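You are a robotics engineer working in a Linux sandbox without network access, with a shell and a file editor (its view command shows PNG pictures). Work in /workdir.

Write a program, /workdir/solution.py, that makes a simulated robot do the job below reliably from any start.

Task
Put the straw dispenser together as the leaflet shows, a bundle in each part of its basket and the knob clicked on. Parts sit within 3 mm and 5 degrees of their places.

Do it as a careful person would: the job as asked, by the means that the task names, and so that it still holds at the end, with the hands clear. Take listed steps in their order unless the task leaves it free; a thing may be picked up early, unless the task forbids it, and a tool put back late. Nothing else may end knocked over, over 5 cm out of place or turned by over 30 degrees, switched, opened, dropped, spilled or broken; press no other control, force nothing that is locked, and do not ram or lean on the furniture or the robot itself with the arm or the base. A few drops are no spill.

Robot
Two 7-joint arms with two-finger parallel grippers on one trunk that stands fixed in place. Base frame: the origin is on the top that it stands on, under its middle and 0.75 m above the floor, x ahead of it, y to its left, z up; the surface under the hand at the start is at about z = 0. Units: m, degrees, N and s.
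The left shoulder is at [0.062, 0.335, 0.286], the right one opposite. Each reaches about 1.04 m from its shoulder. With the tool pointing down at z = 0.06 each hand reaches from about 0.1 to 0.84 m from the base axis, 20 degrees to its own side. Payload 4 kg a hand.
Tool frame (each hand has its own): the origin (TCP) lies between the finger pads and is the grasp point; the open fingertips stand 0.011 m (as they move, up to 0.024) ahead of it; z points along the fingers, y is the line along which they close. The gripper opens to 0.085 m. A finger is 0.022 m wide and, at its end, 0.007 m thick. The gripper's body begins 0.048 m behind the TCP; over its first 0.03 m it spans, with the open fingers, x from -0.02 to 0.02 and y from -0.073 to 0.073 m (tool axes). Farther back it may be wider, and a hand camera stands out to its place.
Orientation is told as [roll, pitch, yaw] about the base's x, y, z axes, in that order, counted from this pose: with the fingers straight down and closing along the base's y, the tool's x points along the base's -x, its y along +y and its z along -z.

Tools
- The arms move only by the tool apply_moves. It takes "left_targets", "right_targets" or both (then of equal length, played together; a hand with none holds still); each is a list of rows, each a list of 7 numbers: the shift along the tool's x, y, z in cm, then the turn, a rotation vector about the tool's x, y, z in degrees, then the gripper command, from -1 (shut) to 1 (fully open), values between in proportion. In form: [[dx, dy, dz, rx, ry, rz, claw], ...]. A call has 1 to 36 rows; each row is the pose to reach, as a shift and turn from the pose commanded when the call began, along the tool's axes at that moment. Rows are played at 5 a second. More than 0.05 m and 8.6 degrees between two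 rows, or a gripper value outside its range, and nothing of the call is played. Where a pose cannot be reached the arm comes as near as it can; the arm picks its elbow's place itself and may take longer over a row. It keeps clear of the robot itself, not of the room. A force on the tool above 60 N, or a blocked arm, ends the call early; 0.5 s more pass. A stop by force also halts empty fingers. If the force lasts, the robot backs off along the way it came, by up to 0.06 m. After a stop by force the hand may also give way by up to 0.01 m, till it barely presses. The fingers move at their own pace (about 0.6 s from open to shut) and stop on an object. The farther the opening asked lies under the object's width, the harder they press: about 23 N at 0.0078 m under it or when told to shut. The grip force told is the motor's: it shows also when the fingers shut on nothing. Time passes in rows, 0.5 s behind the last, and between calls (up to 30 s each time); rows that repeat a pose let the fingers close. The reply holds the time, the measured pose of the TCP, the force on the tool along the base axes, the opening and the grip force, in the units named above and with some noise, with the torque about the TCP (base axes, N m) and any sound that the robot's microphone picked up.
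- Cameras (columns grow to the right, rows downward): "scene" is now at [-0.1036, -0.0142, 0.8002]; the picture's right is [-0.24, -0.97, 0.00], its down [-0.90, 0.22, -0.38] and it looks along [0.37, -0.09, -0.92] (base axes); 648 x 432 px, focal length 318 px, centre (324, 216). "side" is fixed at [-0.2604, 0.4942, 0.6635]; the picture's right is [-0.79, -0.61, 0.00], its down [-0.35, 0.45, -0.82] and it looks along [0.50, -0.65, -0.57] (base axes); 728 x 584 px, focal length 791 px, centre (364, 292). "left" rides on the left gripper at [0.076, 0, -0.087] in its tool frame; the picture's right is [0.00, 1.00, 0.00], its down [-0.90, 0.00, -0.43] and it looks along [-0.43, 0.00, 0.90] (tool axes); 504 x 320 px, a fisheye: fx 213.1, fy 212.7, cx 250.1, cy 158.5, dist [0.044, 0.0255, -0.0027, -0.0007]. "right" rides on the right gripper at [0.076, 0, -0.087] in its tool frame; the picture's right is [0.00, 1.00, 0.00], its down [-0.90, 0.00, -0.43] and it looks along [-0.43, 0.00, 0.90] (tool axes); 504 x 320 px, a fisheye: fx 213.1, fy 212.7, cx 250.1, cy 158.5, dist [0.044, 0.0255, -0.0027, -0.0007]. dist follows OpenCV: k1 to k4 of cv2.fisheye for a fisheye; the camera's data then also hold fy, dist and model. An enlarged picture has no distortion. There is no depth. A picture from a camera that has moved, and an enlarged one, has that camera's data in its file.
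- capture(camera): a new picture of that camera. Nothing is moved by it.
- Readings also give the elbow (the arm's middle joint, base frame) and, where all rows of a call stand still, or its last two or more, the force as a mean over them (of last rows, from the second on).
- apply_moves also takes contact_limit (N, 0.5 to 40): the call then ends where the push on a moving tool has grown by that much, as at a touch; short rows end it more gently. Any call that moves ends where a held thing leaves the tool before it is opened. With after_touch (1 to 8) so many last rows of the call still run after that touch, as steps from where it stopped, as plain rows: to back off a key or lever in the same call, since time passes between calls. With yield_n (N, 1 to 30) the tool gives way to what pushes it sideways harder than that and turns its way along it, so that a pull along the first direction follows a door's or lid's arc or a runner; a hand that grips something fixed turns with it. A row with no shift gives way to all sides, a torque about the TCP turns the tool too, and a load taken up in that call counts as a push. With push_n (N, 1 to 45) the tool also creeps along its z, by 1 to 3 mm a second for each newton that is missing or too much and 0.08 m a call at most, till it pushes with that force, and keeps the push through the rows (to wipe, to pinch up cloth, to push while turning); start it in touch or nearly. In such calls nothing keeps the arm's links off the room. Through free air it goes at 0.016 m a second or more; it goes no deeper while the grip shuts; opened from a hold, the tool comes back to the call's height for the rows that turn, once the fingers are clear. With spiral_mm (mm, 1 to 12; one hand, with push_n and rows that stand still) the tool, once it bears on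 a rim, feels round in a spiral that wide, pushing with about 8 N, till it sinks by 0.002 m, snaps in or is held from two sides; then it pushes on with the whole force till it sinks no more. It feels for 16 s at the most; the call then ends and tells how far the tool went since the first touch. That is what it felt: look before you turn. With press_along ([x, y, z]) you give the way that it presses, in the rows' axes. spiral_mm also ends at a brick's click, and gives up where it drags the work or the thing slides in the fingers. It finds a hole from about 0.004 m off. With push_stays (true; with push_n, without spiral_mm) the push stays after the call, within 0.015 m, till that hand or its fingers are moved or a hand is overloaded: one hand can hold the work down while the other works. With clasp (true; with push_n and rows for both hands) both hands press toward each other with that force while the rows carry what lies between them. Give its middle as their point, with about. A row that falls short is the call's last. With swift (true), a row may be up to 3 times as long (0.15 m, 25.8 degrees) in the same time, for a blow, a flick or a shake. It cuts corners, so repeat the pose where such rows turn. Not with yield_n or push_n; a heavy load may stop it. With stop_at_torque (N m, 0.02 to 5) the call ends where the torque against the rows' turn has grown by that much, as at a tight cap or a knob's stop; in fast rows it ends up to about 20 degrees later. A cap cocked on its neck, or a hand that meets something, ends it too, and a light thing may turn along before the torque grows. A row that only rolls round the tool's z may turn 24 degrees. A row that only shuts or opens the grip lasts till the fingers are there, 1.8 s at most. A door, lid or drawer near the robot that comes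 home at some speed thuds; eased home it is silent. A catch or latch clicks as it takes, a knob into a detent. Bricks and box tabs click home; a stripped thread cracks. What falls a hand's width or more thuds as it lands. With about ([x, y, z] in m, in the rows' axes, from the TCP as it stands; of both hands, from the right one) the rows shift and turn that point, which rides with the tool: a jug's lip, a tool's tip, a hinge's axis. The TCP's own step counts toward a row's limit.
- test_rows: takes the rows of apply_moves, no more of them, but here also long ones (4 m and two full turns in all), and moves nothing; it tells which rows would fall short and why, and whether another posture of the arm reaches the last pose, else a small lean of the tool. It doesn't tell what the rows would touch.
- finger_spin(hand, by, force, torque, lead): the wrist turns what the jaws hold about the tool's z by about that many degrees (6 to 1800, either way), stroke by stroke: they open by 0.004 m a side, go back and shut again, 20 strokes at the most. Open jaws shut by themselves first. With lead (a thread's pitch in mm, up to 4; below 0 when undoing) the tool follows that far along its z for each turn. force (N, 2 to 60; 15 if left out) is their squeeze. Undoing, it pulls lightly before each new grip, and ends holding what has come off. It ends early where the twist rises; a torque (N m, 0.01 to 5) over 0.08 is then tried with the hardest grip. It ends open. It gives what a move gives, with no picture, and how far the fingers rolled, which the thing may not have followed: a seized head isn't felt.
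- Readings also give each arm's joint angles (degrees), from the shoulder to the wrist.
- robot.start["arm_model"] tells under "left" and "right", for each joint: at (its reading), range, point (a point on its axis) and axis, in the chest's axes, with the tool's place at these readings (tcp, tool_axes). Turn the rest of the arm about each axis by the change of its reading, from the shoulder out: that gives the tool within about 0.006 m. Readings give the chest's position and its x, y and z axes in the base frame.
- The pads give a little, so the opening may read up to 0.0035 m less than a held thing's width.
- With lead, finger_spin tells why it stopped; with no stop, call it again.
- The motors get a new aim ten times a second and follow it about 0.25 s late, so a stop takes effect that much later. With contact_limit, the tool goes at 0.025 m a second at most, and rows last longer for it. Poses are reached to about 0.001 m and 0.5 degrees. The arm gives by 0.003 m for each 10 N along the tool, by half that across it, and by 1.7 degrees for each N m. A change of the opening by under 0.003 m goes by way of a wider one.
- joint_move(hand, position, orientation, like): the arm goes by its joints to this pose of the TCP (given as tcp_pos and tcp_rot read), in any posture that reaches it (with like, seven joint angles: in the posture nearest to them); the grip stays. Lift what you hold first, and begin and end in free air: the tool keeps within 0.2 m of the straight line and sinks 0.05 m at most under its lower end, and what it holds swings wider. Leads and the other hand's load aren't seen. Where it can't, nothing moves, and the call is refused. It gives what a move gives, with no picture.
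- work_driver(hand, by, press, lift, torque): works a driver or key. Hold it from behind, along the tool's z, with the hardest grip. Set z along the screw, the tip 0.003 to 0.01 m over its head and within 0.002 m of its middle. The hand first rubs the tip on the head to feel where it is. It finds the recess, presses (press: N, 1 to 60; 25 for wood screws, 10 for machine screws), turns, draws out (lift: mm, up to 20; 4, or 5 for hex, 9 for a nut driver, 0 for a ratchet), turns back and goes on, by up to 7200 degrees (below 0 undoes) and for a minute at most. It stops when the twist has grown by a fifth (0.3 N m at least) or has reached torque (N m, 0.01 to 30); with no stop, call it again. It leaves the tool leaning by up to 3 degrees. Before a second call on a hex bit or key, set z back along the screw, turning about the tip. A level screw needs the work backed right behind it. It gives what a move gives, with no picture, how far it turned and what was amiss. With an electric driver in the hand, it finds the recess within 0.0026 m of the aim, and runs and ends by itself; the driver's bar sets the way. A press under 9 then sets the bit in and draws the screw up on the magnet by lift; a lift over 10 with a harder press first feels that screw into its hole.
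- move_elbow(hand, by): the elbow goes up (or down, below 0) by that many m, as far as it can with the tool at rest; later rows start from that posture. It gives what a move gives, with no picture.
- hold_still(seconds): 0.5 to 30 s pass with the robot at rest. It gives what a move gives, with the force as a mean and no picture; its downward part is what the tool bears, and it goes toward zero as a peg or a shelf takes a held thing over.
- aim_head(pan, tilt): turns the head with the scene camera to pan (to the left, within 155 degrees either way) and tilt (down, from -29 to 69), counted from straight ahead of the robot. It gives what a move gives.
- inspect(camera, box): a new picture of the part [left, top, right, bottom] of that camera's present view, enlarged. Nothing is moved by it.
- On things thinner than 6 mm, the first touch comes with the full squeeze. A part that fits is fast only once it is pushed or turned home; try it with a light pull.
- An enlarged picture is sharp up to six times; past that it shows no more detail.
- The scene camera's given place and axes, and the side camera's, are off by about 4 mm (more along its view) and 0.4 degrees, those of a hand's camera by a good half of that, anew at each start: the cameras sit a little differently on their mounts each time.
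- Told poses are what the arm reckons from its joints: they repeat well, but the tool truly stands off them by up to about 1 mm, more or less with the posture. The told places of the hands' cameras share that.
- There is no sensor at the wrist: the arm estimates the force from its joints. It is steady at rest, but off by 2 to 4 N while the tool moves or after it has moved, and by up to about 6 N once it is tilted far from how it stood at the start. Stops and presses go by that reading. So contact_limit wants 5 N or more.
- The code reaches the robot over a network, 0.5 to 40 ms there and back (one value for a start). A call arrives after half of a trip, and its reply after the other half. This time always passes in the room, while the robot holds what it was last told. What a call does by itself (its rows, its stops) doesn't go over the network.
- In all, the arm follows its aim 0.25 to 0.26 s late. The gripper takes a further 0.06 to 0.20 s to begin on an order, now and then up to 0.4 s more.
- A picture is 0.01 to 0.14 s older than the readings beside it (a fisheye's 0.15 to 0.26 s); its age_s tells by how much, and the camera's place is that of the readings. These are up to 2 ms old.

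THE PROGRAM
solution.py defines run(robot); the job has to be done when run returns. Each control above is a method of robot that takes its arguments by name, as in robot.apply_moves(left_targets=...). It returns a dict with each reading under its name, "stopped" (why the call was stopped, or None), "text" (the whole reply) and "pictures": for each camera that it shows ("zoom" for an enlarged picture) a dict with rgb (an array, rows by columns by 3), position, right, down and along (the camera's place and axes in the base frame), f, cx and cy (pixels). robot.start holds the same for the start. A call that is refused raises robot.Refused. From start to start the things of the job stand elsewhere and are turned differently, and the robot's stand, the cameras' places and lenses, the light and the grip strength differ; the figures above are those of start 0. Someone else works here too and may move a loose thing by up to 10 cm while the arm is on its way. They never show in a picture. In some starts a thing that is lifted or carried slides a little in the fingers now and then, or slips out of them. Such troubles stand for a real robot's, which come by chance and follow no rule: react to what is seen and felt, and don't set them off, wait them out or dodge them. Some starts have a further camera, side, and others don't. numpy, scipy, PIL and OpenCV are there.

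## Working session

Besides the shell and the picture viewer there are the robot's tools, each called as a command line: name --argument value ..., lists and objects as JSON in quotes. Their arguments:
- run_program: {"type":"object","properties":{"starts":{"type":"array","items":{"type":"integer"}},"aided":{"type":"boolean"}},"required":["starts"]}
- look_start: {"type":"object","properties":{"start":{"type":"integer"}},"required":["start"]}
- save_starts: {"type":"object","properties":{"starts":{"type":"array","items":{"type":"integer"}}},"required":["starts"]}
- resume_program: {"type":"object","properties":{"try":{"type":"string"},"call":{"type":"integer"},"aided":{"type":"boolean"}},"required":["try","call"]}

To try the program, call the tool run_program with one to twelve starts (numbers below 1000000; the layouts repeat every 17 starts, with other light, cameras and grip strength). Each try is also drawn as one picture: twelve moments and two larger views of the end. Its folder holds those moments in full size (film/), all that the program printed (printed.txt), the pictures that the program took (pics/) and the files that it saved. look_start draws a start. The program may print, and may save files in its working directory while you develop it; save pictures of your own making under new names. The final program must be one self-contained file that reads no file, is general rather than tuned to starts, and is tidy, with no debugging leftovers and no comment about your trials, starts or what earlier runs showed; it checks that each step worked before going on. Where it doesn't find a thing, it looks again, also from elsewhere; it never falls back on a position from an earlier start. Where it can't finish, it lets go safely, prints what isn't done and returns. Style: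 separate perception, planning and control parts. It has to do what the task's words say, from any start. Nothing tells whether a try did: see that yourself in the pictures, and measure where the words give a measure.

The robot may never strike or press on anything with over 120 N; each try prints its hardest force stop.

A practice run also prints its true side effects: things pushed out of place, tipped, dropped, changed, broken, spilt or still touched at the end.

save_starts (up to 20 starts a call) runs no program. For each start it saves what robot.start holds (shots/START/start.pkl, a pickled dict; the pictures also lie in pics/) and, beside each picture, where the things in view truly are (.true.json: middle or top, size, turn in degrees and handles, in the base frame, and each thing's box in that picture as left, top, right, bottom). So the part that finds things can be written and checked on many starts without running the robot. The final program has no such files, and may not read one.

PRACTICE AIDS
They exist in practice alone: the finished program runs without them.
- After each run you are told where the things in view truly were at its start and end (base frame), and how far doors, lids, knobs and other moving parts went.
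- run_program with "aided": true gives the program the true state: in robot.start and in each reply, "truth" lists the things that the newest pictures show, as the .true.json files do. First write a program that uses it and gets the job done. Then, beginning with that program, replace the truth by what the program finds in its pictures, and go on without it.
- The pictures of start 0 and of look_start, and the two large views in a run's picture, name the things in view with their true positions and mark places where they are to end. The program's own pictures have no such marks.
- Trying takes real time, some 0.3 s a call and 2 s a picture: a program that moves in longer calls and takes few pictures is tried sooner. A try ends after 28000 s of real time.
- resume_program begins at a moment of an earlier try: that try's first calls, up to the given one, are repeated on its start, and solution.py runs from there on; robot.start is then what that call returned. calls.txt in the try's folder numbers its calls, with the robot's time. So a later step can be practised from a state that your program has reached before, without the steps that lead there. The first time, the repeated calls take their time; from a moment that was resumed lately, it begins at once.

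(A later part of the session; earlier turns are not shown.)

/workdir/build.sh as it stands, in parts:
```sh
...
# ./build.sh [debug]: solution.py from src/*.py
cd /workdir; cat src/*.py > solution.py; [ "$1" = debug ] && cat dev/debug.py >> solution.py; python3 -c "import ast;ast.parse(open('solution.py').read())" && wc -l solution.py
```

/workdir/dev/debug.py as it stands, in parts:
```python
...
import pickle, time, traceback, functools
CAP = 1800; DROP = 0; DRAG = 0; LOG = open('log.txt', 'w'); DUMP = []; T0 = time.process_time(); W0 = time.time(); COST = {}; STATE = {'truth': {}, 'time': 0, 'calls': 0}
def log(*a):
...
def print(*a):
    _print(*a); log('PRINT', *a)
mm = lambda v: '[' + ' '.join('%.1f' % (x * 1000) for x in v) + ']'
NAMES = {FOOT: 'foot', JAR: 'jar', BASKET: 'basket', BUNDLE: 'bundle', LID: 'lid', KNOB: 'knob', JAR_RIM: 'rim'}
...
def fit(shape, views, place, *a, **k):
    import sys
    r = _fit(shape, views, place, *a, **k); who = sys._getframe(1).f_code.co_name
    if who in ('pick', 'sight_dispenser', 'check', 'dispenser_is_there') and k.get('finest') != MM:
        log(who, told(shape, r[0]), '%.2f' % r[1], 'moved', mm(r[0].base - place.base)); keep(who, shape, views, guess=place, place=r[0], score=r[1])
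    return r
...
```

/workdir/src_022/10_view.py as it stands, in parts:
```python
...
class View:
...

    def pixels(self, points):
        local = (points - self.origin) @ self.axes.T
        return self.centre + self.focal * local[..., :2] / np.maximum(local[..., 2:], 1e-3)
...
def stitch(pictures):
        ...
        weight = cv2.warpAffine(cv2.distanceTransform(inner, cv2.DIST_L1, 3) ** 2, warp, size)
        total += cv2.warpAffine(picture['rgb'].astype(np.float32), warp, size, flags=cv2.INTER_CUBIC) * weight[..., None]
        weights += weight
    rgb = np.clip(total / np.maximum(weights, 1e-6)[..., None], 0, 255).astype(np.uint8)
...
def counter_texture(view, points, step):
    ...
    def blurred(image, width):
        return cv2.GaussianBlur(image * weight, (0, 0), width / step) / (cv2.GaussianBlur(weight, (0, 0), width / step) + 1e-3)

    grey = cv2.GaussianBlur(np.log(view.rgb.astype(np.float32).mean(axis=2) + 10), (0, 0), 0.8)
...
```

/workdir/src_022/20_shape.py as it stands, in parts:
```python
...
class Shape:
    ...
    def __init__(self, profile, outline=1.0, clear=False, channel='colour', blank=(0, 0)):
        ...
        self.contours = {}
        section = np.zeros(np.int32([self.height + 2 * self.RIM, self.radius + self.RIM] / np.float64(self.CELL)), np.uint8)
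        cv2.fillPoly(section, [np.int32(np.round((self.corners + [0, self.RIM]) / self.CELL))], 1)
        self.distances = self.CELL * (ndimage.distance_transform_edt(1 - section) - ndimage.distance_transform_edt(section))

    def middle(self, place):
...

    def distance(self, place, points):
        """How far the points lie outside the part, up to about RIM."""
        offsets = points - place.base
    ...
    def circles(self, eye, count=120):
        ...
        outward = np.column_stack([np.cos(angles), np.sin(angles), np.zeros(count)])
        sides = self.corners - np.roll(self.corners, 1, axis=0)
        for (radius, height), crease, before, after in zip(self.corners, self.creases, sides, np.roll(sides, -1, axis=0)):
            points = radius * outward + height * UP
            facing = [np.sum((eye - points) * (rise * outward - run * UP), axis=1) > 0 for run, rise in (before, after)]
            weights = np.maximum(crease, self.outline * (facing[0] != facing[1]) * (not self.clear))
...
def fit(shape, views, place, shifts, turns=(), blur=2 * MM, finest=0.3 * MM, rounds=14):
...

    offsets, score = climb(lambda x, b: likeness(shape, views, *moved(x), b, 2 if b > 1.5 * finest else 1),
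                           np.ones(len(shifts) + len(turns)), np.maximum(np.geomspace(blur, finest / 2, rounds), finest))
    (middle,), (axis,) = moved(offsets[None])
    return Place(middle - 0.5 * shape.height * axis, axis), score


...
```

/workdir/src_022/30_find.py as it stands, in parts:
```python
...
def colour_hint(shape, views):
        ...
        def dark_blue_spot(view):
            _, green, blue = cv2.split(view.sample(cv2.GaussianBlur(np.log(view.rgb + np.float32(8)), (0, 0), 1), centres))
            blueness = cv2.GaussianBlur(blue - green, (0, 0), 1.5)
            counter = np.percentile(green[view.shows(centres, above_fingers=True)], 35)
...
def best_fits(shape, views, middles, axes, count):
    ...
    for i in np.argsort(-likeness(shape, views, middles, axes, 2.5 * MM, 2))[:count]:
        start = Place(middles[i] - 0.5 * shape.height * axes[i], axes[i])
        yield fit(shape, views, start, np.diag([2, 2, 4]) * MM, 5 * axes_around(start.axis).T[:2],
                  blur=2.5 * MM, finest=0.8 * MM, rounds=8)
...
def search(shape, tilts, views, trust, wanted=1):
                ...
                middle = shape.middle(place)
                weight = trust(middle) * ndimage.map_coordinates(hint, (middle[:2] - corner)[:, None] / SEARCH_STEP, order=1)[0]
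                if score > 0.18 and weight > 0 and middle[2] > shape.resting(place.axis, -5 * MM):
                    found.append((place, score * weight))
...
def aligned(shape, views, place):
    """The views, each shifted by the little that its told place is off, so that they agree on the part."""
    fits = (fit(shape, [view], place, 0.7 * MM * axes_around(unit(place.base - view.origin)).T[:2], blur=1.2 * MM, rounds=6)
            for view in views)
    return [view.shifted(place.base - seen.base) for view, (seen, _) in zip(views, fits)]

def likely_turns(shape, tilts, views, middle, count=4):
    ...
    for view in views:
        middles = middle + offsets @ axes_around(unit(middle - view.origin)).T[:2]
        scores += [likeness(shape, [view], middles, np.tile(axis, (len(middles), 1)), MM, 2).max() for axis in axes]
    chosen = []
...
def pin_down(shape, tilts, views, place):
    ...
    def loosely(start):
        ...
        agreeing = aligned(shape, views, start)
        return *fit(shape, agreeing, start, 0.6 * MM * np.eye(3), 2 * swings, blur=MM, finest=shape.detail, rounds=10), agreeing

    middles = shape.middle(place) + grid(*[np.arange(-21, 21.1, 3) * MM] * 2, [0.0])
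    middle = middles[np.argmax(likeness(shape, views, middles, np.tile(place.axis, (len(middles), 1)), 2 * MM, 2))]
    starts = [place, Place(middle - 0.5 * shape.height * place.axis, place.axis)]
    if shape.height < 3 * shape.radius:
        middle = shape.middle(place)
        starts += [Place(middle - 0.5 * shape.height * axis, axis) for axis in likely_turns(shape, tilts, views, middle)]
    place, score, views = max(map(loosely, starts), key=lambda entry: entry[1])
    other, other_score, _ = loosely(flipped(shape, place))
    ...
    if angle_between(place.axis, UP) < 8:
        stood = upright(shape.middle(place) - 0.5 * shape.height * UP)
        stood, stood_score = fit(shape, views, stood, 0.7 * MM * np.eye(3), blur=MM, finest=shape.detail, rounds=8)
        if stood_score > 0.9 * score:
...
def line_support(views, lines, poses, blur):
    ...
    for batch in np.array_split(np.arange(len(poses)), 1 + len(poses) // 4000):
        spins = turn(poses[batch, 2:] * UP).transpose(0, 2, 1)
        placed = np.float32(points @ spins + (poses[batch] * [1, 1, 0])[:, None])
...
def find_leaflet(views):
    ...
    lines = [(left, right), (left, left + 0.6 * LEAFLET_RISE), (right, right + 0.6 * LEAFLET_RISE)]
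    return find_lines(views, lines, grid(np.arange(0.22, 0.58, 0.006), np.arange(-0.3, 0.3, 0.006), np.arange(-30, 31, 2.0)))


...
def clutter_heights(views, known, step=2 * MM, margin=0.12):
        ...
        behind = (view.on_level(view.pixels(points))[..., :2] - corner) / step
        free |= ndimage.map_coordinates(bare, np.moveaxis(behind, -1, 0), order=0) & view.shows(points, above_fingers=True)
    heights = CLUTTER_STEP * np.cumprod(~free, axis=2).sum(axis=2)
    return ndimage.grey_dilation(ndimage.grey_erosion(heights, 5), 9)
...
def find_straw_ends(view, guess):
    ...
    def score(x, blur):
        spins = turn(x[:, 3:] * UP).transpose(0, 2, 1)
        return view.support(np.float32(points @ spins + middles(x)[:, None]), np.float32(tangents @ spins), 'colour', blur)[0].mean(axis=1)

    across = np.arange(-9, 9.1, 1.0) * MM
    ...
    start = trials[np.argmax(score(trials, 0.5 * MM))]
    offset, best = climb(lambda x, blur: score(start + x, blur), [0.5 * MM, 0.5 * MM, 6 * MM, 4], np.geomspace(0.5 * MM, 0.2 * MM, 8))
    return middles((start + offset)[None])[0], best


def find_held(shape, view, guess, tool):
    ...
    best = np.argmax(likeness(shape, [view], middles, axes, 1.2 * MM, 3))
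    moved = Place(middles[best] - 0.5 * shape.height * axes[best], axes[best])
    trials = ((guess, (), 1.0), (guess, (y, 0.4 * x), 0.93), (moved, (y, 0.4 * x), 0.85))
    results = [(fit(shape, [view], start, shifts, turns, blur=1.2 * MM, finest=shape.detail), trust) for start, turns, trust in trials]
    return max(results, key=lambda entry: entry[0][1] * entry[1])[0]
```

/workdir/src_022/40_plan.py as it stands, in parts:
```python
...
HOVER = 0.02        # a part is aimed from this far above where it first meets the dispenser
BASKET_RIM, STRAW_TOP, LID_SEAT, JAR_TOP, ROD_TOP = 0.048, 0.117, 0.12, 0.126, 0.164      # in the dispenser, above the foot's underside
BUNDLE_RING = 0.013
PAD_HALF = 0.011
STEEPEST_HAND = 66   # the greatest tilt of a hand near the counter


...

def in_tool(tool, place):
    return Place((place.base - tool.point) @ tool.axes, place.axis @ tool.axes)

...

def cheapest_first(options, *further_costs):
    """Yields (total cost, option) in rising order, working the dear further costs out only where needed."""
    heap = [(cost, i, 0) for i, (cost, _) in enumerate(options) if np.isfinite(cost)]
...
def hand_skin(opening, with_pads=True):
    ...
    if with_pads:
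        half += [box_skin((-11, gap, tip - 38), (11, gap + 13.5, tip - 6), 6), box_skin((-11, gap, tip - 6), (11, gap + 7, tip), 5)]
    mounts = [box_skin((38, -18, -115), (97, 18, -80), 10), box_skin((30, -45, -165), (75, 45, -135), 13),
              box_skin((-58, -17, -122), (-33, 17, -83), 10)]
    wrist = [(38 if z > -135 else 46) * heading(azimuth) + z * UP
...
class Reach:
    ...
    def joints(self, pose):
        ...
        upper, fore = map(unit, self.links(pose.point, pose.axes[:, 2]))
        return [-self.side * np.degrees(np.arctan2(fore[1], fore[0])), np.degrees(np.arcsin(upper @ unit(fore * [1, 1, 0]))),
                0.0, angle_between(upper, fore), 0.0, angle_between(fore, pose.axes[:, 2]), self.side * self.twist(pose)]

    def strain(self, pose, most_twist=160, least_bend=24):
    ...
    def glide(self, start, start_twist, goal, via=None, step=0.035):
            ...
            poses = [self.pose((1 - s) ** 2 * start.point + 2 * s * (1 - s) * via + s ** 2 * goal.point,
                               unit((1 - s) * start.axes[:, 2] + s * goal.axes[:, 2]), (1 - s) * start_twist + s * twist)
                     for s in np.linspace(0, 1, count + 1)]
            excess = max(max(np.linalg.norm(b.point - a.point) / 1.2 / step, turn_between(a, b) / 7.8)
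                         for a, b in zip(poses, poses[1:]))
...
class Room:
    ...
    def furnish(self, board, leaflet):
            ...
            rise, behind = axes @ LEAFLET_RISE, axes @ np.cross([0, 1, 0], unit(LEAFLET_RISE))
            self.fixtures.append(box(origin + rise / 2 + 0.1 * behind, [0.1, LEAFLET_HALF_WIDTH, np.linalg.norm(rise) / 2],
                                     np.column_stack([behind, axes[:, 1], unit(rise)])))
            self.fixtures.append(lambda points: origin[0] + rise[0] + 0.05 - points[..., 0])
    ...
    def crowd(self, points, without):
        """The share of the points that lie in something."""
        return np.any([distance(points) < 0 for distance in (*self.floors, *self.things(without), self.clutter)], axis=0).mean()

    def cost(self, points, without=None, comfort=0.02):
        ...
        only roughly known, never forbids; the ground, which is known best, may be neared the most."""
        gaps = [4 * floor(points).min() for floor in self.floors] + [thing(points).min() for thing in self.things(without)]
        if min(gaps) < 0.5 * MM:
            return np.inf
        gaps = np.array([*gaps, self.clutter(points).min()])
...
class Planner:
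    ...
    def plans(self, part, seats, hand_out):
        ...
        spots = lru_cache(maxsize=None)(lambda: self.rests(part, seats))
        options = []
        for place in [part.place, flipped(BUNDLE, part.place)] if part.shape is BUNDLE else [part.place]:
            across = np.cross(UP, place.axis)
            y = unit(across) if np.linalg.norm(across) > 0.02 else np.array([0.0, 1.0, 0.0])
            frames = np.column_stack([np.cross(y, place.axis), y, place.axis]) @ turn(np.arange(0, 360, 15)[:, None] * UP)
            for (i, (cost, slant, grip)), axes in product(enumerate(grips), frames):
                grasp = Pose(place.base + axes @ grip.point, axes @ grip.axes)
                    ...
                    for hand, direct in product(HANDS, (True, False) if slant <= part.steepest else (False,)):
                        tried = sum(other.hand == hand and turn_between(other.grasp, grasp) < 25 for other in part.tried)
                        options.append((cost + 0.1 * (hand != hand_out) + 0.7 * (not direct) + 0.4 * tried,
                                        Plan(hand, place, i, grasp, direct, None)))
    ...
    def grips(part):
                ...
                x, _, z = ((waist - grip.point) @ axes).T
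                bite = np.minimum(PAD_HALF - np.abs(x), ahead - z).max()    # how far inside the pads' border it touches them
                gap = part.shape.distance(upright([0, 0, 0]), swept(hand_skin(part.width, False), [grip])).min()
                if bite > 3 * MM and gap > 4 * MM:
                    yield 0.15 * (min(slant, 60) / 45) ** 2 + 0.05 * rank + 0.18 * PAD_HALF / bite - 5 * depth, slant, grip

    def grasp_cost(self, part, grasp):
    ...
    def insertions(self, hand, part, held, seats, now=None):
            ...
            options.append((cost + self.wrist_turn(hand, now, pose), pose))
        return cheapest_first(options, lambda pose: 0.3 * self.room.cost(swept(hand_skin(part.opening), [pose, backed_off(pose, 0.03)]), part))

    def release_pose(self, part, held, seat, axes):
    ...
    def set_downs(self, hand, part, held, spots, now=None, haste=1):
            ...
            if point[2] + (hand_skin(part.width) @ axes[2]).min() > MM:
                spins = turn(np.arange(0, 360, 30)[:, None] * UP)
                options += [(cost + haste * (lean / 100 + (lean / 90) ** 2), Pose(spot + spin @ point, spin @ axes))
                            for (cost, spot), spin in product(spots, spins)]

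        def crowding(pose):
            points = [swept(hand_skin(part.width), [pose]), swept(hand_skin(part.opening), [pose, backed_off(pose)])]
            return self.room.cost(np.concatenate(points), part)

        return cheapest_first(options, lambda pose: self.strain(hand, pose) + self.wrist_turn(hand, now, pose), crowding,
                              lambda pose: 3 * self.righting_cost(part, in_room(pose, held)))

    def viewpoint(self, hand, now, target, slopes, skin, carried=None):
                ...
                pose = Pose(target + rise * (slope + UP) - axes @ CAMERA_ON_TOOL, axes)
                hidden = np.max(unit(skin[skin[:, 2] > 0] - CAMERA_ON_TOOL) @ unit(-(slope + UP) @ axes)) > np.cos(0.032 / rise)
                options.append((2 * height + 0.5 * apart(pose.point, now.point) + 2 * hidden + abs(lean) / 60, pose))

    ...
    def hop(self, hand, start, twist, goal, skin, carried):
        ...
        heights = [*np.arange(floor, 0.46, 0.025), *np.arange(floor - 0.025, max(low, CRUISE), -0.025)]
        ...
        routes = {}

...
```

```bash
cd /workdir && cat > tmp/tidy1.py <<'E'
exec(open('dev/ed.py').read())
sub('src/10_view.py',
("""        total += cv2.warpAffine(picture['rgb'].astype(np.float32), warp, size, flags=cv2.INTER_CUBIC) * weight[..., None]
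""","""        total += cv2.warpAffine(np.float32(picture['rgb']), warp, size, flags=cv2.INTER_CUBIC) * weight[..., None]
"""),
("""        return cv2.GaussianBlur(image * weight, (0, 0), width / step) / (cv2.GaussianBlur(weight, (0, 0), width / step) + 1e-3)
""","""        total, count = (cv2.GaussianBlur(layer, (0, 0), width / step) for layer in (image * weight, weight))
        return total / (count + 1e-3)
"""))
sub('src/20_shape.py',
("""        section = np.zeros(np.int32([self.height + 2 * self.RIM, self.radius + self.RIM] / np.float64(self.CELL)), np.uint8)
""","""        extent = np.array([self.height + 2 * self.RIM, self.radius + self.RIM])
        section = np.zeros(np.int32(extent / self.CELL), np.uint8)
"""),
("""        self.distances = self.CELL * (ndimage.distance_transform_edt(1 - section) - ndimage.distance_transform_edt(section))
""","""        outside, inside = map(ndimage.distance_transform_edt, (1 - section, section))
        self.distances = self.CELL * (outside - inside)
"""),
("""        sides = self.corners - np.roll(self.corners, 1, axis=0)
        for (radius, height), crease, before, after in zip(self.corners, self.creases, sides, np.roll(sides, -1, axis=0)):
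""","""        sides = self.corners - np.roll(self.corners, 1, axis=0)
        next_sides = np.roll(sides, -1, axis=0)
        for (radius, height), crease, before, after in zip(self.corners, self.creases, sides, next_sides):
"""),
("""    offsets, score = climb(lambda x, b: likeness(shape, views, *moved(x), b, 2 if b > 1.5 * finest else 1),
                           np.ones(len(shifts) + len(turns)), np.maximum(np.geomspace(blur, finest / 2, rounds), finest))
""","""    blurs = np.maximum(np.geomspace(blur, finest / 2, rounds), finest)
    offsets, score = climb(lambda x, b: likeness(shape, views, *moved(x), b, 2 if b > 1.5 * finest else 1),
                           np.ones(len(shifts) + len(turns)), blurs)
"""))
sub('src/30_find.py',
("""            _, green, blue = cv2.split(view.sample(cv2.GaussianBlur(np.log(view.rgb + np.float32(8)), (0, 0), 1), centres))
""","""            smooth = cv2.GaussianBlur(np.log(view.rgb + np.float32(8)), (0, 0), 1)
            _, green, blue = cv2.split(view.sample(smooth, centres))
"""),
("""                weight = trust(middle) * ndimage.map_coordinates(hint, (middle[:2] - corner)[:, None] / SEARCH_STEP, order=1)[0]
""","""                cell = (middle[:2] - corner)[:, None] / SEARCH_STEP
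                weight = trust(middle) * ndimage.map_coordinates(hint, cell, order=1)[0]
"""),
("""    fits = (fit(shape, [view], place, 0.7 * MM * axes_around(unit(place.base - view.origin)).T[:2], blur=1.2 * MM, rounds=6)
            for view in views)
""","""    fits = (fit(shape, [view], place, 0.7 * MM * view.across(place.base), blur=1.2 * MM, rounds=6) for view in views)
"""),
("""        middles = middle + offsets @ axes_around(unit(middle - view.origin)).T[:2]
""","""        middles = middle + offsets @ view.across(middle)
"""),
("""        return *fit(shape, agreeing, start, 0.6 * MM * np.eye(3), 2 * swings, blur=MM, finest=shape.detail, rounds=10), agreeing
""","""        best = fit(shape, agreeing, start, 0.6 * MM * np.eye(3), 2 * swings, blur=MM, finest=shape.detail, rounds=10)
        return *best, agreeing
"""),
("""        starts += [Place(middle - 0.5 * shape.height * axis, axis) for axis in likely_turns(shape, tilts, views, middle)]
""","""        starts += [shape.around(middle, axis) for axis in likely_turns(shape, tilts, views, middle)]
"""),
("""    starts = [place, Place(middle - 0.5 * shape.height * place.axis, place.axis)]
""","""    starts = [place, shape.around(middle, place.axis)]
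"""),
("""        start = Place(middles[i] - 0.5 * shape.height * axes[i], axes[i])
""","""        start = shape.around(middles[i], axes[i])
"""),
("""        stood = upright(shape.middle(place) - 0.5 * shape.height * UP)
""","""        stood = shape.around(shape.middle(place), UP)
"""),
("""    moved = Place(middles[best] - 0.5 * shape.height * axes[best], axes[best])
""","""    moved = shape.around(middles[best], axes[best])
"""),
("""    return find_lines(views, lines, grid(np.arange(0.22, 0.58, 0.006), np.arange(-0.3, 0.3, 0.006), np.arange(-30, 31, 2.0)))
""","""    poses = grid(np.arange(0.22, 0.58, 0.006), np.arange(-0.3, 0.3, 0.006), np.arange(-30, 31, 2.0))
    return find_lines(views, lines, poses)
"""),
("""        free |= ndimage.map_coordinates(bare, np.moveaxis(behind, -1, 0), order=0) & view.shows(points, above_fingers=True)
""","""        is_bare = ndimage.map_coordinates(bare, np.moveaxis(behind, -1, 0), order=0)
        free |= is_bare & view.shows(points, above_fingers=True)
"""),
("""        return view.support(np.float32(points @ spins + middles(x)[:, None]), np.float32(tangents @ spins), 'colour', blur)[0].mean(axis=1)
""","""        placed = np.float32(points @ spins + middles(x)[:, None])
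        return view.support(placed, np.float32(tangents @ spins), 'colour', blur)[0].mean(axis=1)
"""),
("""    offset, best = climb(lambda x, blur: score(start + x, blur), [0.5 * MM, 0.5 * MM, 6 * MM, 4], np.geomspace(0.5 * MM, 0.2 * MM, 8))
""","""    offset, best = climb(lambda x, blur: score(start + x, blur), [0.5 * MM, 0.5 * MM, 6 * MM, 4],
                         np.geomspace(0.5 * MM, 0.2 * MM, 8))
"""),
("""    results = [(fit(shape, [view], start, shifts, turns, blur=1.2 * MM, finest=shape.detail), trust) for start, turns, trust in trials]
""","""    results = [(fit(shape, [view], start, shifts, turns, blur=1.2 * MM, finest=shape.detail), trust)
               for start, turns, trust in trials]
"""))
sub('src/10_view.py',
("""    def pixels(self, points):
""","""    def across(self, point):
        \"\"\"Two directions, as rows, at right angles to the line of sight to a point.\"\"\"
        return axes_around(unit(point - self.origin)).T[:2]

    def pixels(self, points):
"""))
sub('src/20_shape.py',
("""    def distance(self, place, points):
""","""    def around(self, middle, axis):
        return Place(middle - 0.5 * self.height * axis, axis)

    def distance(self, place, points):
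"""),
("""    return Place(middle - 0.5 * shape.height * axis, axis), score
""","""    return shape.around(middle, axis), score
"""))
sub('src/40_plan.py',
("""BASKET_RIM, STRAW_TOP, LID_SEAT, JAR_TOP, ROD_TOP = 0.048, 0.117, 0.12, 0.126, 0.164      # in the dispenser, above the foot's underside
BUNDLE_RING = 0.013
PAD_HALF = 0.011
STEEPEST_HAND = 66   # the greatest tilt of a hand near the counter
""","""PAD_HALF = 0.011    # half a finger's width
STEEPEST_HAND = 66  # the greatest tilt of a hand near the counter

# In the dispenser: heights above the foot's underside, and how far from the axis a bundle stands.
BASKET_RIM, STRAW_TOP, LID_SEAT, JAR_TOP, ROD_TOP = 0.048, 0.117, 0.12, 0.126, 0.164
BUNDLE_RING = 0.013
"""),
("""        half += [box_skin((-11, gap, tip - 38), (11, gap + 13.5, tip - 6), 6), box_skin((-11, gap, tip - 6), (11, gap + 7, tip), 5)]
""","""        half += [box_skin((-11, gap, tip - 38), (11, gap + 13.5, tip - 6), 6),
                 box_skin((-11, gap, tip - 6), (11, gap + 7, tip), 5)]
"""),
("""        return [-self.side * np.degrees(np.arctan2(fore[1], fore[0])), np.degrees(np.arcsin(upper @ unit(fore * [1, 1, 0]))),
                0.0, angle_between(upper, fore), 0.0, angle_between(fore, pose.axes[:, 2]), self.side * self.twist(pose)]
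""","""        azimuth, lean = np.degrees([np.arctan2(fore[1], fore[0]), np.arcsin(upper @ unit(fore * [1, 1, 0]))])
        return [-self.side * azimuth, lean, 0.0, angle_between(upper, fore), 0.0, angle_between(fore, pose.axes[:, 2]),
                self.side * self.twist(pose)]
"""),
("""                               unit((1 - s) * start.axes[:, 2] + s * goal.axes[:, 2]), (1 - s) * start_twist + s * twist)
""","""                               unit((1 - s) * start.axes[:, 2] + s * goal.axes[:, 2]),
                               (1 - s) * start_twist + s * twist)
"""),
("""            self.fixtures.append(box(origin + rise / 2 + 0.1 * behind, [0.1, LEAFLET_HALF_WIDTH, np.linalg.norm(rise) / 2],
""","""            half = [0.1, LEAFLET_HALF_WIDTH, np.linalg.norm(rise) / 2]
            self.fixtures.append(box(origin + rise / 2 + 0.1 * behind, half,
"""),
("""        return np.any([distance(points) < 0 for distance in (*self.floors, *self.things(without), self.clutter)], axis=0).mean()
""","""        distances = (*self.floors, *self.things(without), self.clutter)
        return np.any([distance(points) < 0 for distance in distances], axis=0).mean()
"""),
("""        gaps = [4 * floor(points).min() for floor in self.floors] + [thing(points).min() for thing in self.things(without)]
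""","""        gaps = [4 * floor(points).min() for floor in self.floors]
        gaps += [thing(points).min() for thing in self.things(without)]
"""),
("""            frames = np.column_stack([np.cross(y, place.axis), y, place.axis]) @ turn(np.arange(0, 360, 15)[:, None] * UP)
""","""            frames = np.column_stack([np.cross(y, place.axis), y, place.axis]) @ spins(15)
"""),
("""                        tried = sum(other.hand == hand and turn_between(other.grasp, grasp) < 25 for other in part.tried)
""","""                        tried = sum(old.hand == hand and turn_between(old.grasp, grasp) < 25 for old in part.tried)
"""),
("""                bite = np.minimum(PAD_HALF - np.abs(x), ahead - z).max()    # how far inside the pads' border it touches them
""","""                bite = np.minimum(PAD_HALF - np.abs(x), ahead - z).max()    # how far inside the pads' border it lies
"""),
("""                    yield 0.15 * (min(slant, 60) / 45) ** 2 + 0.05 * rank + 0.18 * PAD_HALF / bite - 5 * depth, slant, grip
""","""                    cost = 0.15 * (min(slant, 60) / 45) ** 2 + 0.05 * rank + 0.18 * PAD_HALF / bite - 5 * depth
                    yield cost, slant, grip
"""),
("""        return cheapest_first(options, lambda pose: 0.3 * self.room.cost(swept(hand_skin(part.opening), [pose, backed_off(pose, 0.03)]), part))
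""","""
        def crowding(pose):
            return 0.3 * self.room.cost(swept(hand_skin(part.opening), [pose, backed_off(pose, 0.03)]), part)

        return cheapest_first(options, crowding)
"""),
("""                spins = turn(np.arange(0, 360, 30)[:, None] * UP)
""",""),
("product(spots, spins)]","product(spots, spins(30))]"),
("""        return cheapest_first(options, lambda pose: self.strain(hand, pose) + self.wrist_turn(hand, now, pose), crowding,
                              lambda pose: 3 * self.righting_cost(part, in_room(pose, held)))
""","""        return cheapest_first(options, lambda pose: self.strain(hand, pose) + self.wrist_turn(hand, now, pose),
                              crowding, lambda pose: 3 * self.righting_cost(part, in_room(pose, held)))
"""),
("""                hidden = np.max(unit(skin[skin[:, 2] > 0] - CAMERA_ON_TOOL) @ unit(-(slope + UP) @ axes)) > np.cos(0.032 / rise)
""","""                hidden = np.max(blocked_rays @ unit(-(slope + UP) @ axes)) > np.cos(0.032 / rise)
"""),
("""        options = []
        leans = (0,) if carried is None else (0, -22, 22)
""","""        options, blocked_rays = [], unit(skin[skin[:, 2] > 0] - CAMERA_ON_TOOL)
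        leans = (0,) if carried is None else (0, -22, 22)
"""),
("""        options = [(max(climb_cost * (height - floor), 15 * (floor - height)) + 0.1 * (side is not None), (height, side))
                   for height, side in product(heights, sides)]
""","""        options = [(max(climb_cost * (height - floor), 15 * (floor - height)) + 0.1 * (side is not None),
                    (height, side)) for height, side in product(heights, sides)]
"""),
("""def cheapest_first(options, *further_costs):
""","""def spins(step):
    \"\"\"Turns about the vertical, all round.\"\"\"
    return turn(np.arange(0, 360, step)[:, None] * UP)


def cheapest_first(options, *further_costs):
"""))
s=open('src/30_find.py').read()
s=s.replace("spins = turn(","yaws = turn(").replace("@ spins","@ yaws"); open('src/30_find.py','w').write(s)
sub('src/50_control.py',
("""            if reply['stopped'] or np.linalg.norm(self.pose.point - chunk[-1].point) > 0.006 or turn_between(self.pose, chunk[-1]) > 3:
""","""            astray = np.linalg.norm(self.pose.point - chunk[-1].point) > 0.006 or turn_between(self.pose, chunk[-1]) > 3
            if reply['stopped'] or astray:
"""),
("""            with suppress(Mishap):
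                self.move(Pose(self.pose.point * [1, 1, 0] + 0.335 * UP, swing(self.pose.axes[:, 2], -UP) @ self.pose.axes))
""","""            fingers_down = swing(self.pose.axes[:, 2], -UP) @ self.pose.axes
            with suppress(Mishap):
                self.move(Pose(self.pose.point * [1, 1, 0] + 0.335 * UP, fingers_down))
"""),
("""        pixels = cv2.fisheye.projectPoints(local[None], np.zeros(3), np.zeros(3), matrix, np.array(lens['dist'], float))[0][0]
""","""        distortion = np.array(lens['dist'], float)
        pixels = cv2.fisheye.projectPoints(local[None], np.zeros(3), np.zeros(3), matrix, distortion)[0][0]
"""),
("""        return self.robot.inspect(camera=camera, box=[int(c) for c in corners])['pictures']['zoom']
""","""        try:
            return self.robot.inspect(camera=camera, box=[int(c) for c in corners])['pictures']['zoom']
        except self.robot.Refused as refusal:
            raise Mishap(f'the {camera} camera gave no picture ({refusal})') from None
"""),
("""    \"\"\"A step did not go as planned.\"\"\"
""","""    \"\"\"A step did not go as planned.\"\"\"


TROUBLES = (Mishap, ValueError, IndexError, cv2.error)      # the latter come of a picture with nothing to go by
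"""))
sub('src/60_job.py',
("""AIMS = [np.zeros(3), *(0.8 * MM * heading(a) for a in (0, 180, 90, 270)), *(1.6 * MM * heading(a) for a in (45, 225, 135, 315))]
""","""AIMS = [np.zeros(3), *(0.8 * MM * heading(azimuth) for azimuth in (0, 180, 90, 270)),
        *(1.6 * MM * heading(azimuth) for azimuth in (45, 225, 135, 315))]
"""),
("""            strains = [arm.reach.strain(arm.reach.pose(np.array([p[0], p[1], z]), -UP, 0))
                       for p, z in ((point, point[2]), (point, 0.25), (self.room.foot.base, 0.15), (self.room.foot.base, 0.3))]
            return np.minimum(strains, [2, 4, 0.5, 0.5]).sum() + 0.1 * arm.parked
""","""            strains = [arm.reach.strain(arm.reach.pose(np.array([p[0], p[1], z]), -UP, 0))
                       for p, z in ((point, point[2]), (point, 0.25), (foot, 0.15), (foot, 0.3))]
            return np.minimum(strains, [2, 4, 0.5, 0.5]).sum() + 0.1 * arm.parked

        foot = self.room.foot.base
"""),
("""        seated = [part.shape for part in self.parts if part.seated]
        shape, height = (LID, LID_SEAT) if LID in seated else (JAR_RIM, JAR_TOP - JAR_RIM.height) if seated else (FOOT, 0.0)
        return shape, upright(self.room.foot.base + height * UP)
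""","""        seated, foot = [part.shape for part in self.parts if part.seated], self.room.foot
        if LID in seated:
            return LID, upright(foot.base + LID_SEAT * UP)
        return (JAR_RIM, upright(foot.base + (JAR_TOP - JAR_RIM.height) * UP)) if seated else (FOOT, foot)
"""),
("""            wedge = [[foot + STRAW_TOP * UP + radius * MM * heading(azimuth + aside) for radius in range(9, 21)] for aside in range(-35, 36, 5)]
""","""            wedge = [[foot + STRAW_TOP * UP + radius * MM * heading(azimuth + aside) for radius in range(9, 21)]
                     for aside in range(-35, 36, 5)]
"""),
("""            over = self.planner.hover_pose(part, held, plan.delivery) if plan.direct else shifted(plan.delivery, 0.035 * UP)
""","""            over = self.planner.hover_pose(part, held, plan.delivery) if plan.direct else over_ground(plan.delivery)
"""),
("lambda pose: shifted(pose, 0.035 * UP), 'put it down')","over_ground, 'put it down')"),
("""            pose = self.planner.release_pose(part, arm.held, seat + aim, swing(pose.axes @ arm.held.axis, UP) @ pose.axes)
""","""            plumb = swing(pose.axes @ arm.held.axis, UP) @ pose.axes
            pose = self.planner.release_pose(part, arm.held, seat + aim, plumb)
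"""),
("""        across = axes_around(unit(guess.base - view.origin)).T[:2]
        place, score = fit(shape, [view], guess, MM * across, blur=1.5 * MM, rounds=8)
""","""        place, score = fit(shape, [view], guess, MM * view.across(guess.base), blur=1.5 * MM, rounds=8)
"""),
("""            except Mishap as mishap:
                print(f'{part.name}: {mishap}.')
""","""            except TROUBLES as trouble:
                print(f'{part.name}: {trouble}.')
"""),
("""            except Mishap as mishap:
                print(f'While withdrawing: {mishap}.')
""","""            except TROUBLES as trouble:
                print(f'While withdrawing: {trouble}.')
"""))
sub('src/40_plan.py',
("""def in_tool(tool, place):
""","""def over_ground(pose):
    return shifted(pose, 0.035 * UP)


def in_tool(tool, place):
"""))
E
python3 tmp/tidy1.py && ./build.sh && awk 'length>120 {print FILENAME":"FNR": "$0}' src/*.py; python3 dev/unused.py; python3 -c "import solution"; grep -n "spins\|yaws" src/*.py
```

```text
1962 solution.py
src/30_find.py:206:        yaws = turn(poses[batch, 2:] * UP).transpose(0, 2, 1)
src/30_find.py:207:        placed = np.float32(points @ yaws + (poses[batch] * [1, 1, 0])[:, None])
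src/30_find.py:209:            support, seen = view.support(placed, np.float32(tangents @ yaws), 'colour', blur)
src/30_find.py:308:        yaws = turn(x[:, 3:] * UP).transpose(0, 2, 1)
src/30_find.py:309:        placed = np.float32(points @ yaws + middles(x)[:, None])
src/30_find.py:310:        return view.support(placed, np.float32(tangents @ yaws), 'colour', blur)[0].mean(axis=1)
src/40_plan.py:91:def spins(step):
src/40_plan.py:337:            frames = np.column_stack([np.cross(y, place.axis), y, place.axis]) @ spins(15)
src/40_plan.py:476:                            for (cost, spot), spin in product(spots, spins(30))]
```

```bash
cd /workdir && cat > tmp/e.py <<'E'
exec(open('dev/ed.py').read())
sub('dev/debug.py',("CAP = 1800; DROP = 0","CAP = 3000; DROP = 1"),
("""    _print(*a); log('PRINT', *a)
""","""    import sys
    _print(*a); log('PRINT', *a)
    if sys.exc_info()[0] not in (None, Mishap): log(traceback.format_exc()); _print('UNEXPECTED', traceback.format_exc()[-400:])
"""))
E
python3 tmp/e.py && ./build.sh debug
```

```text
2064 solution.py
```

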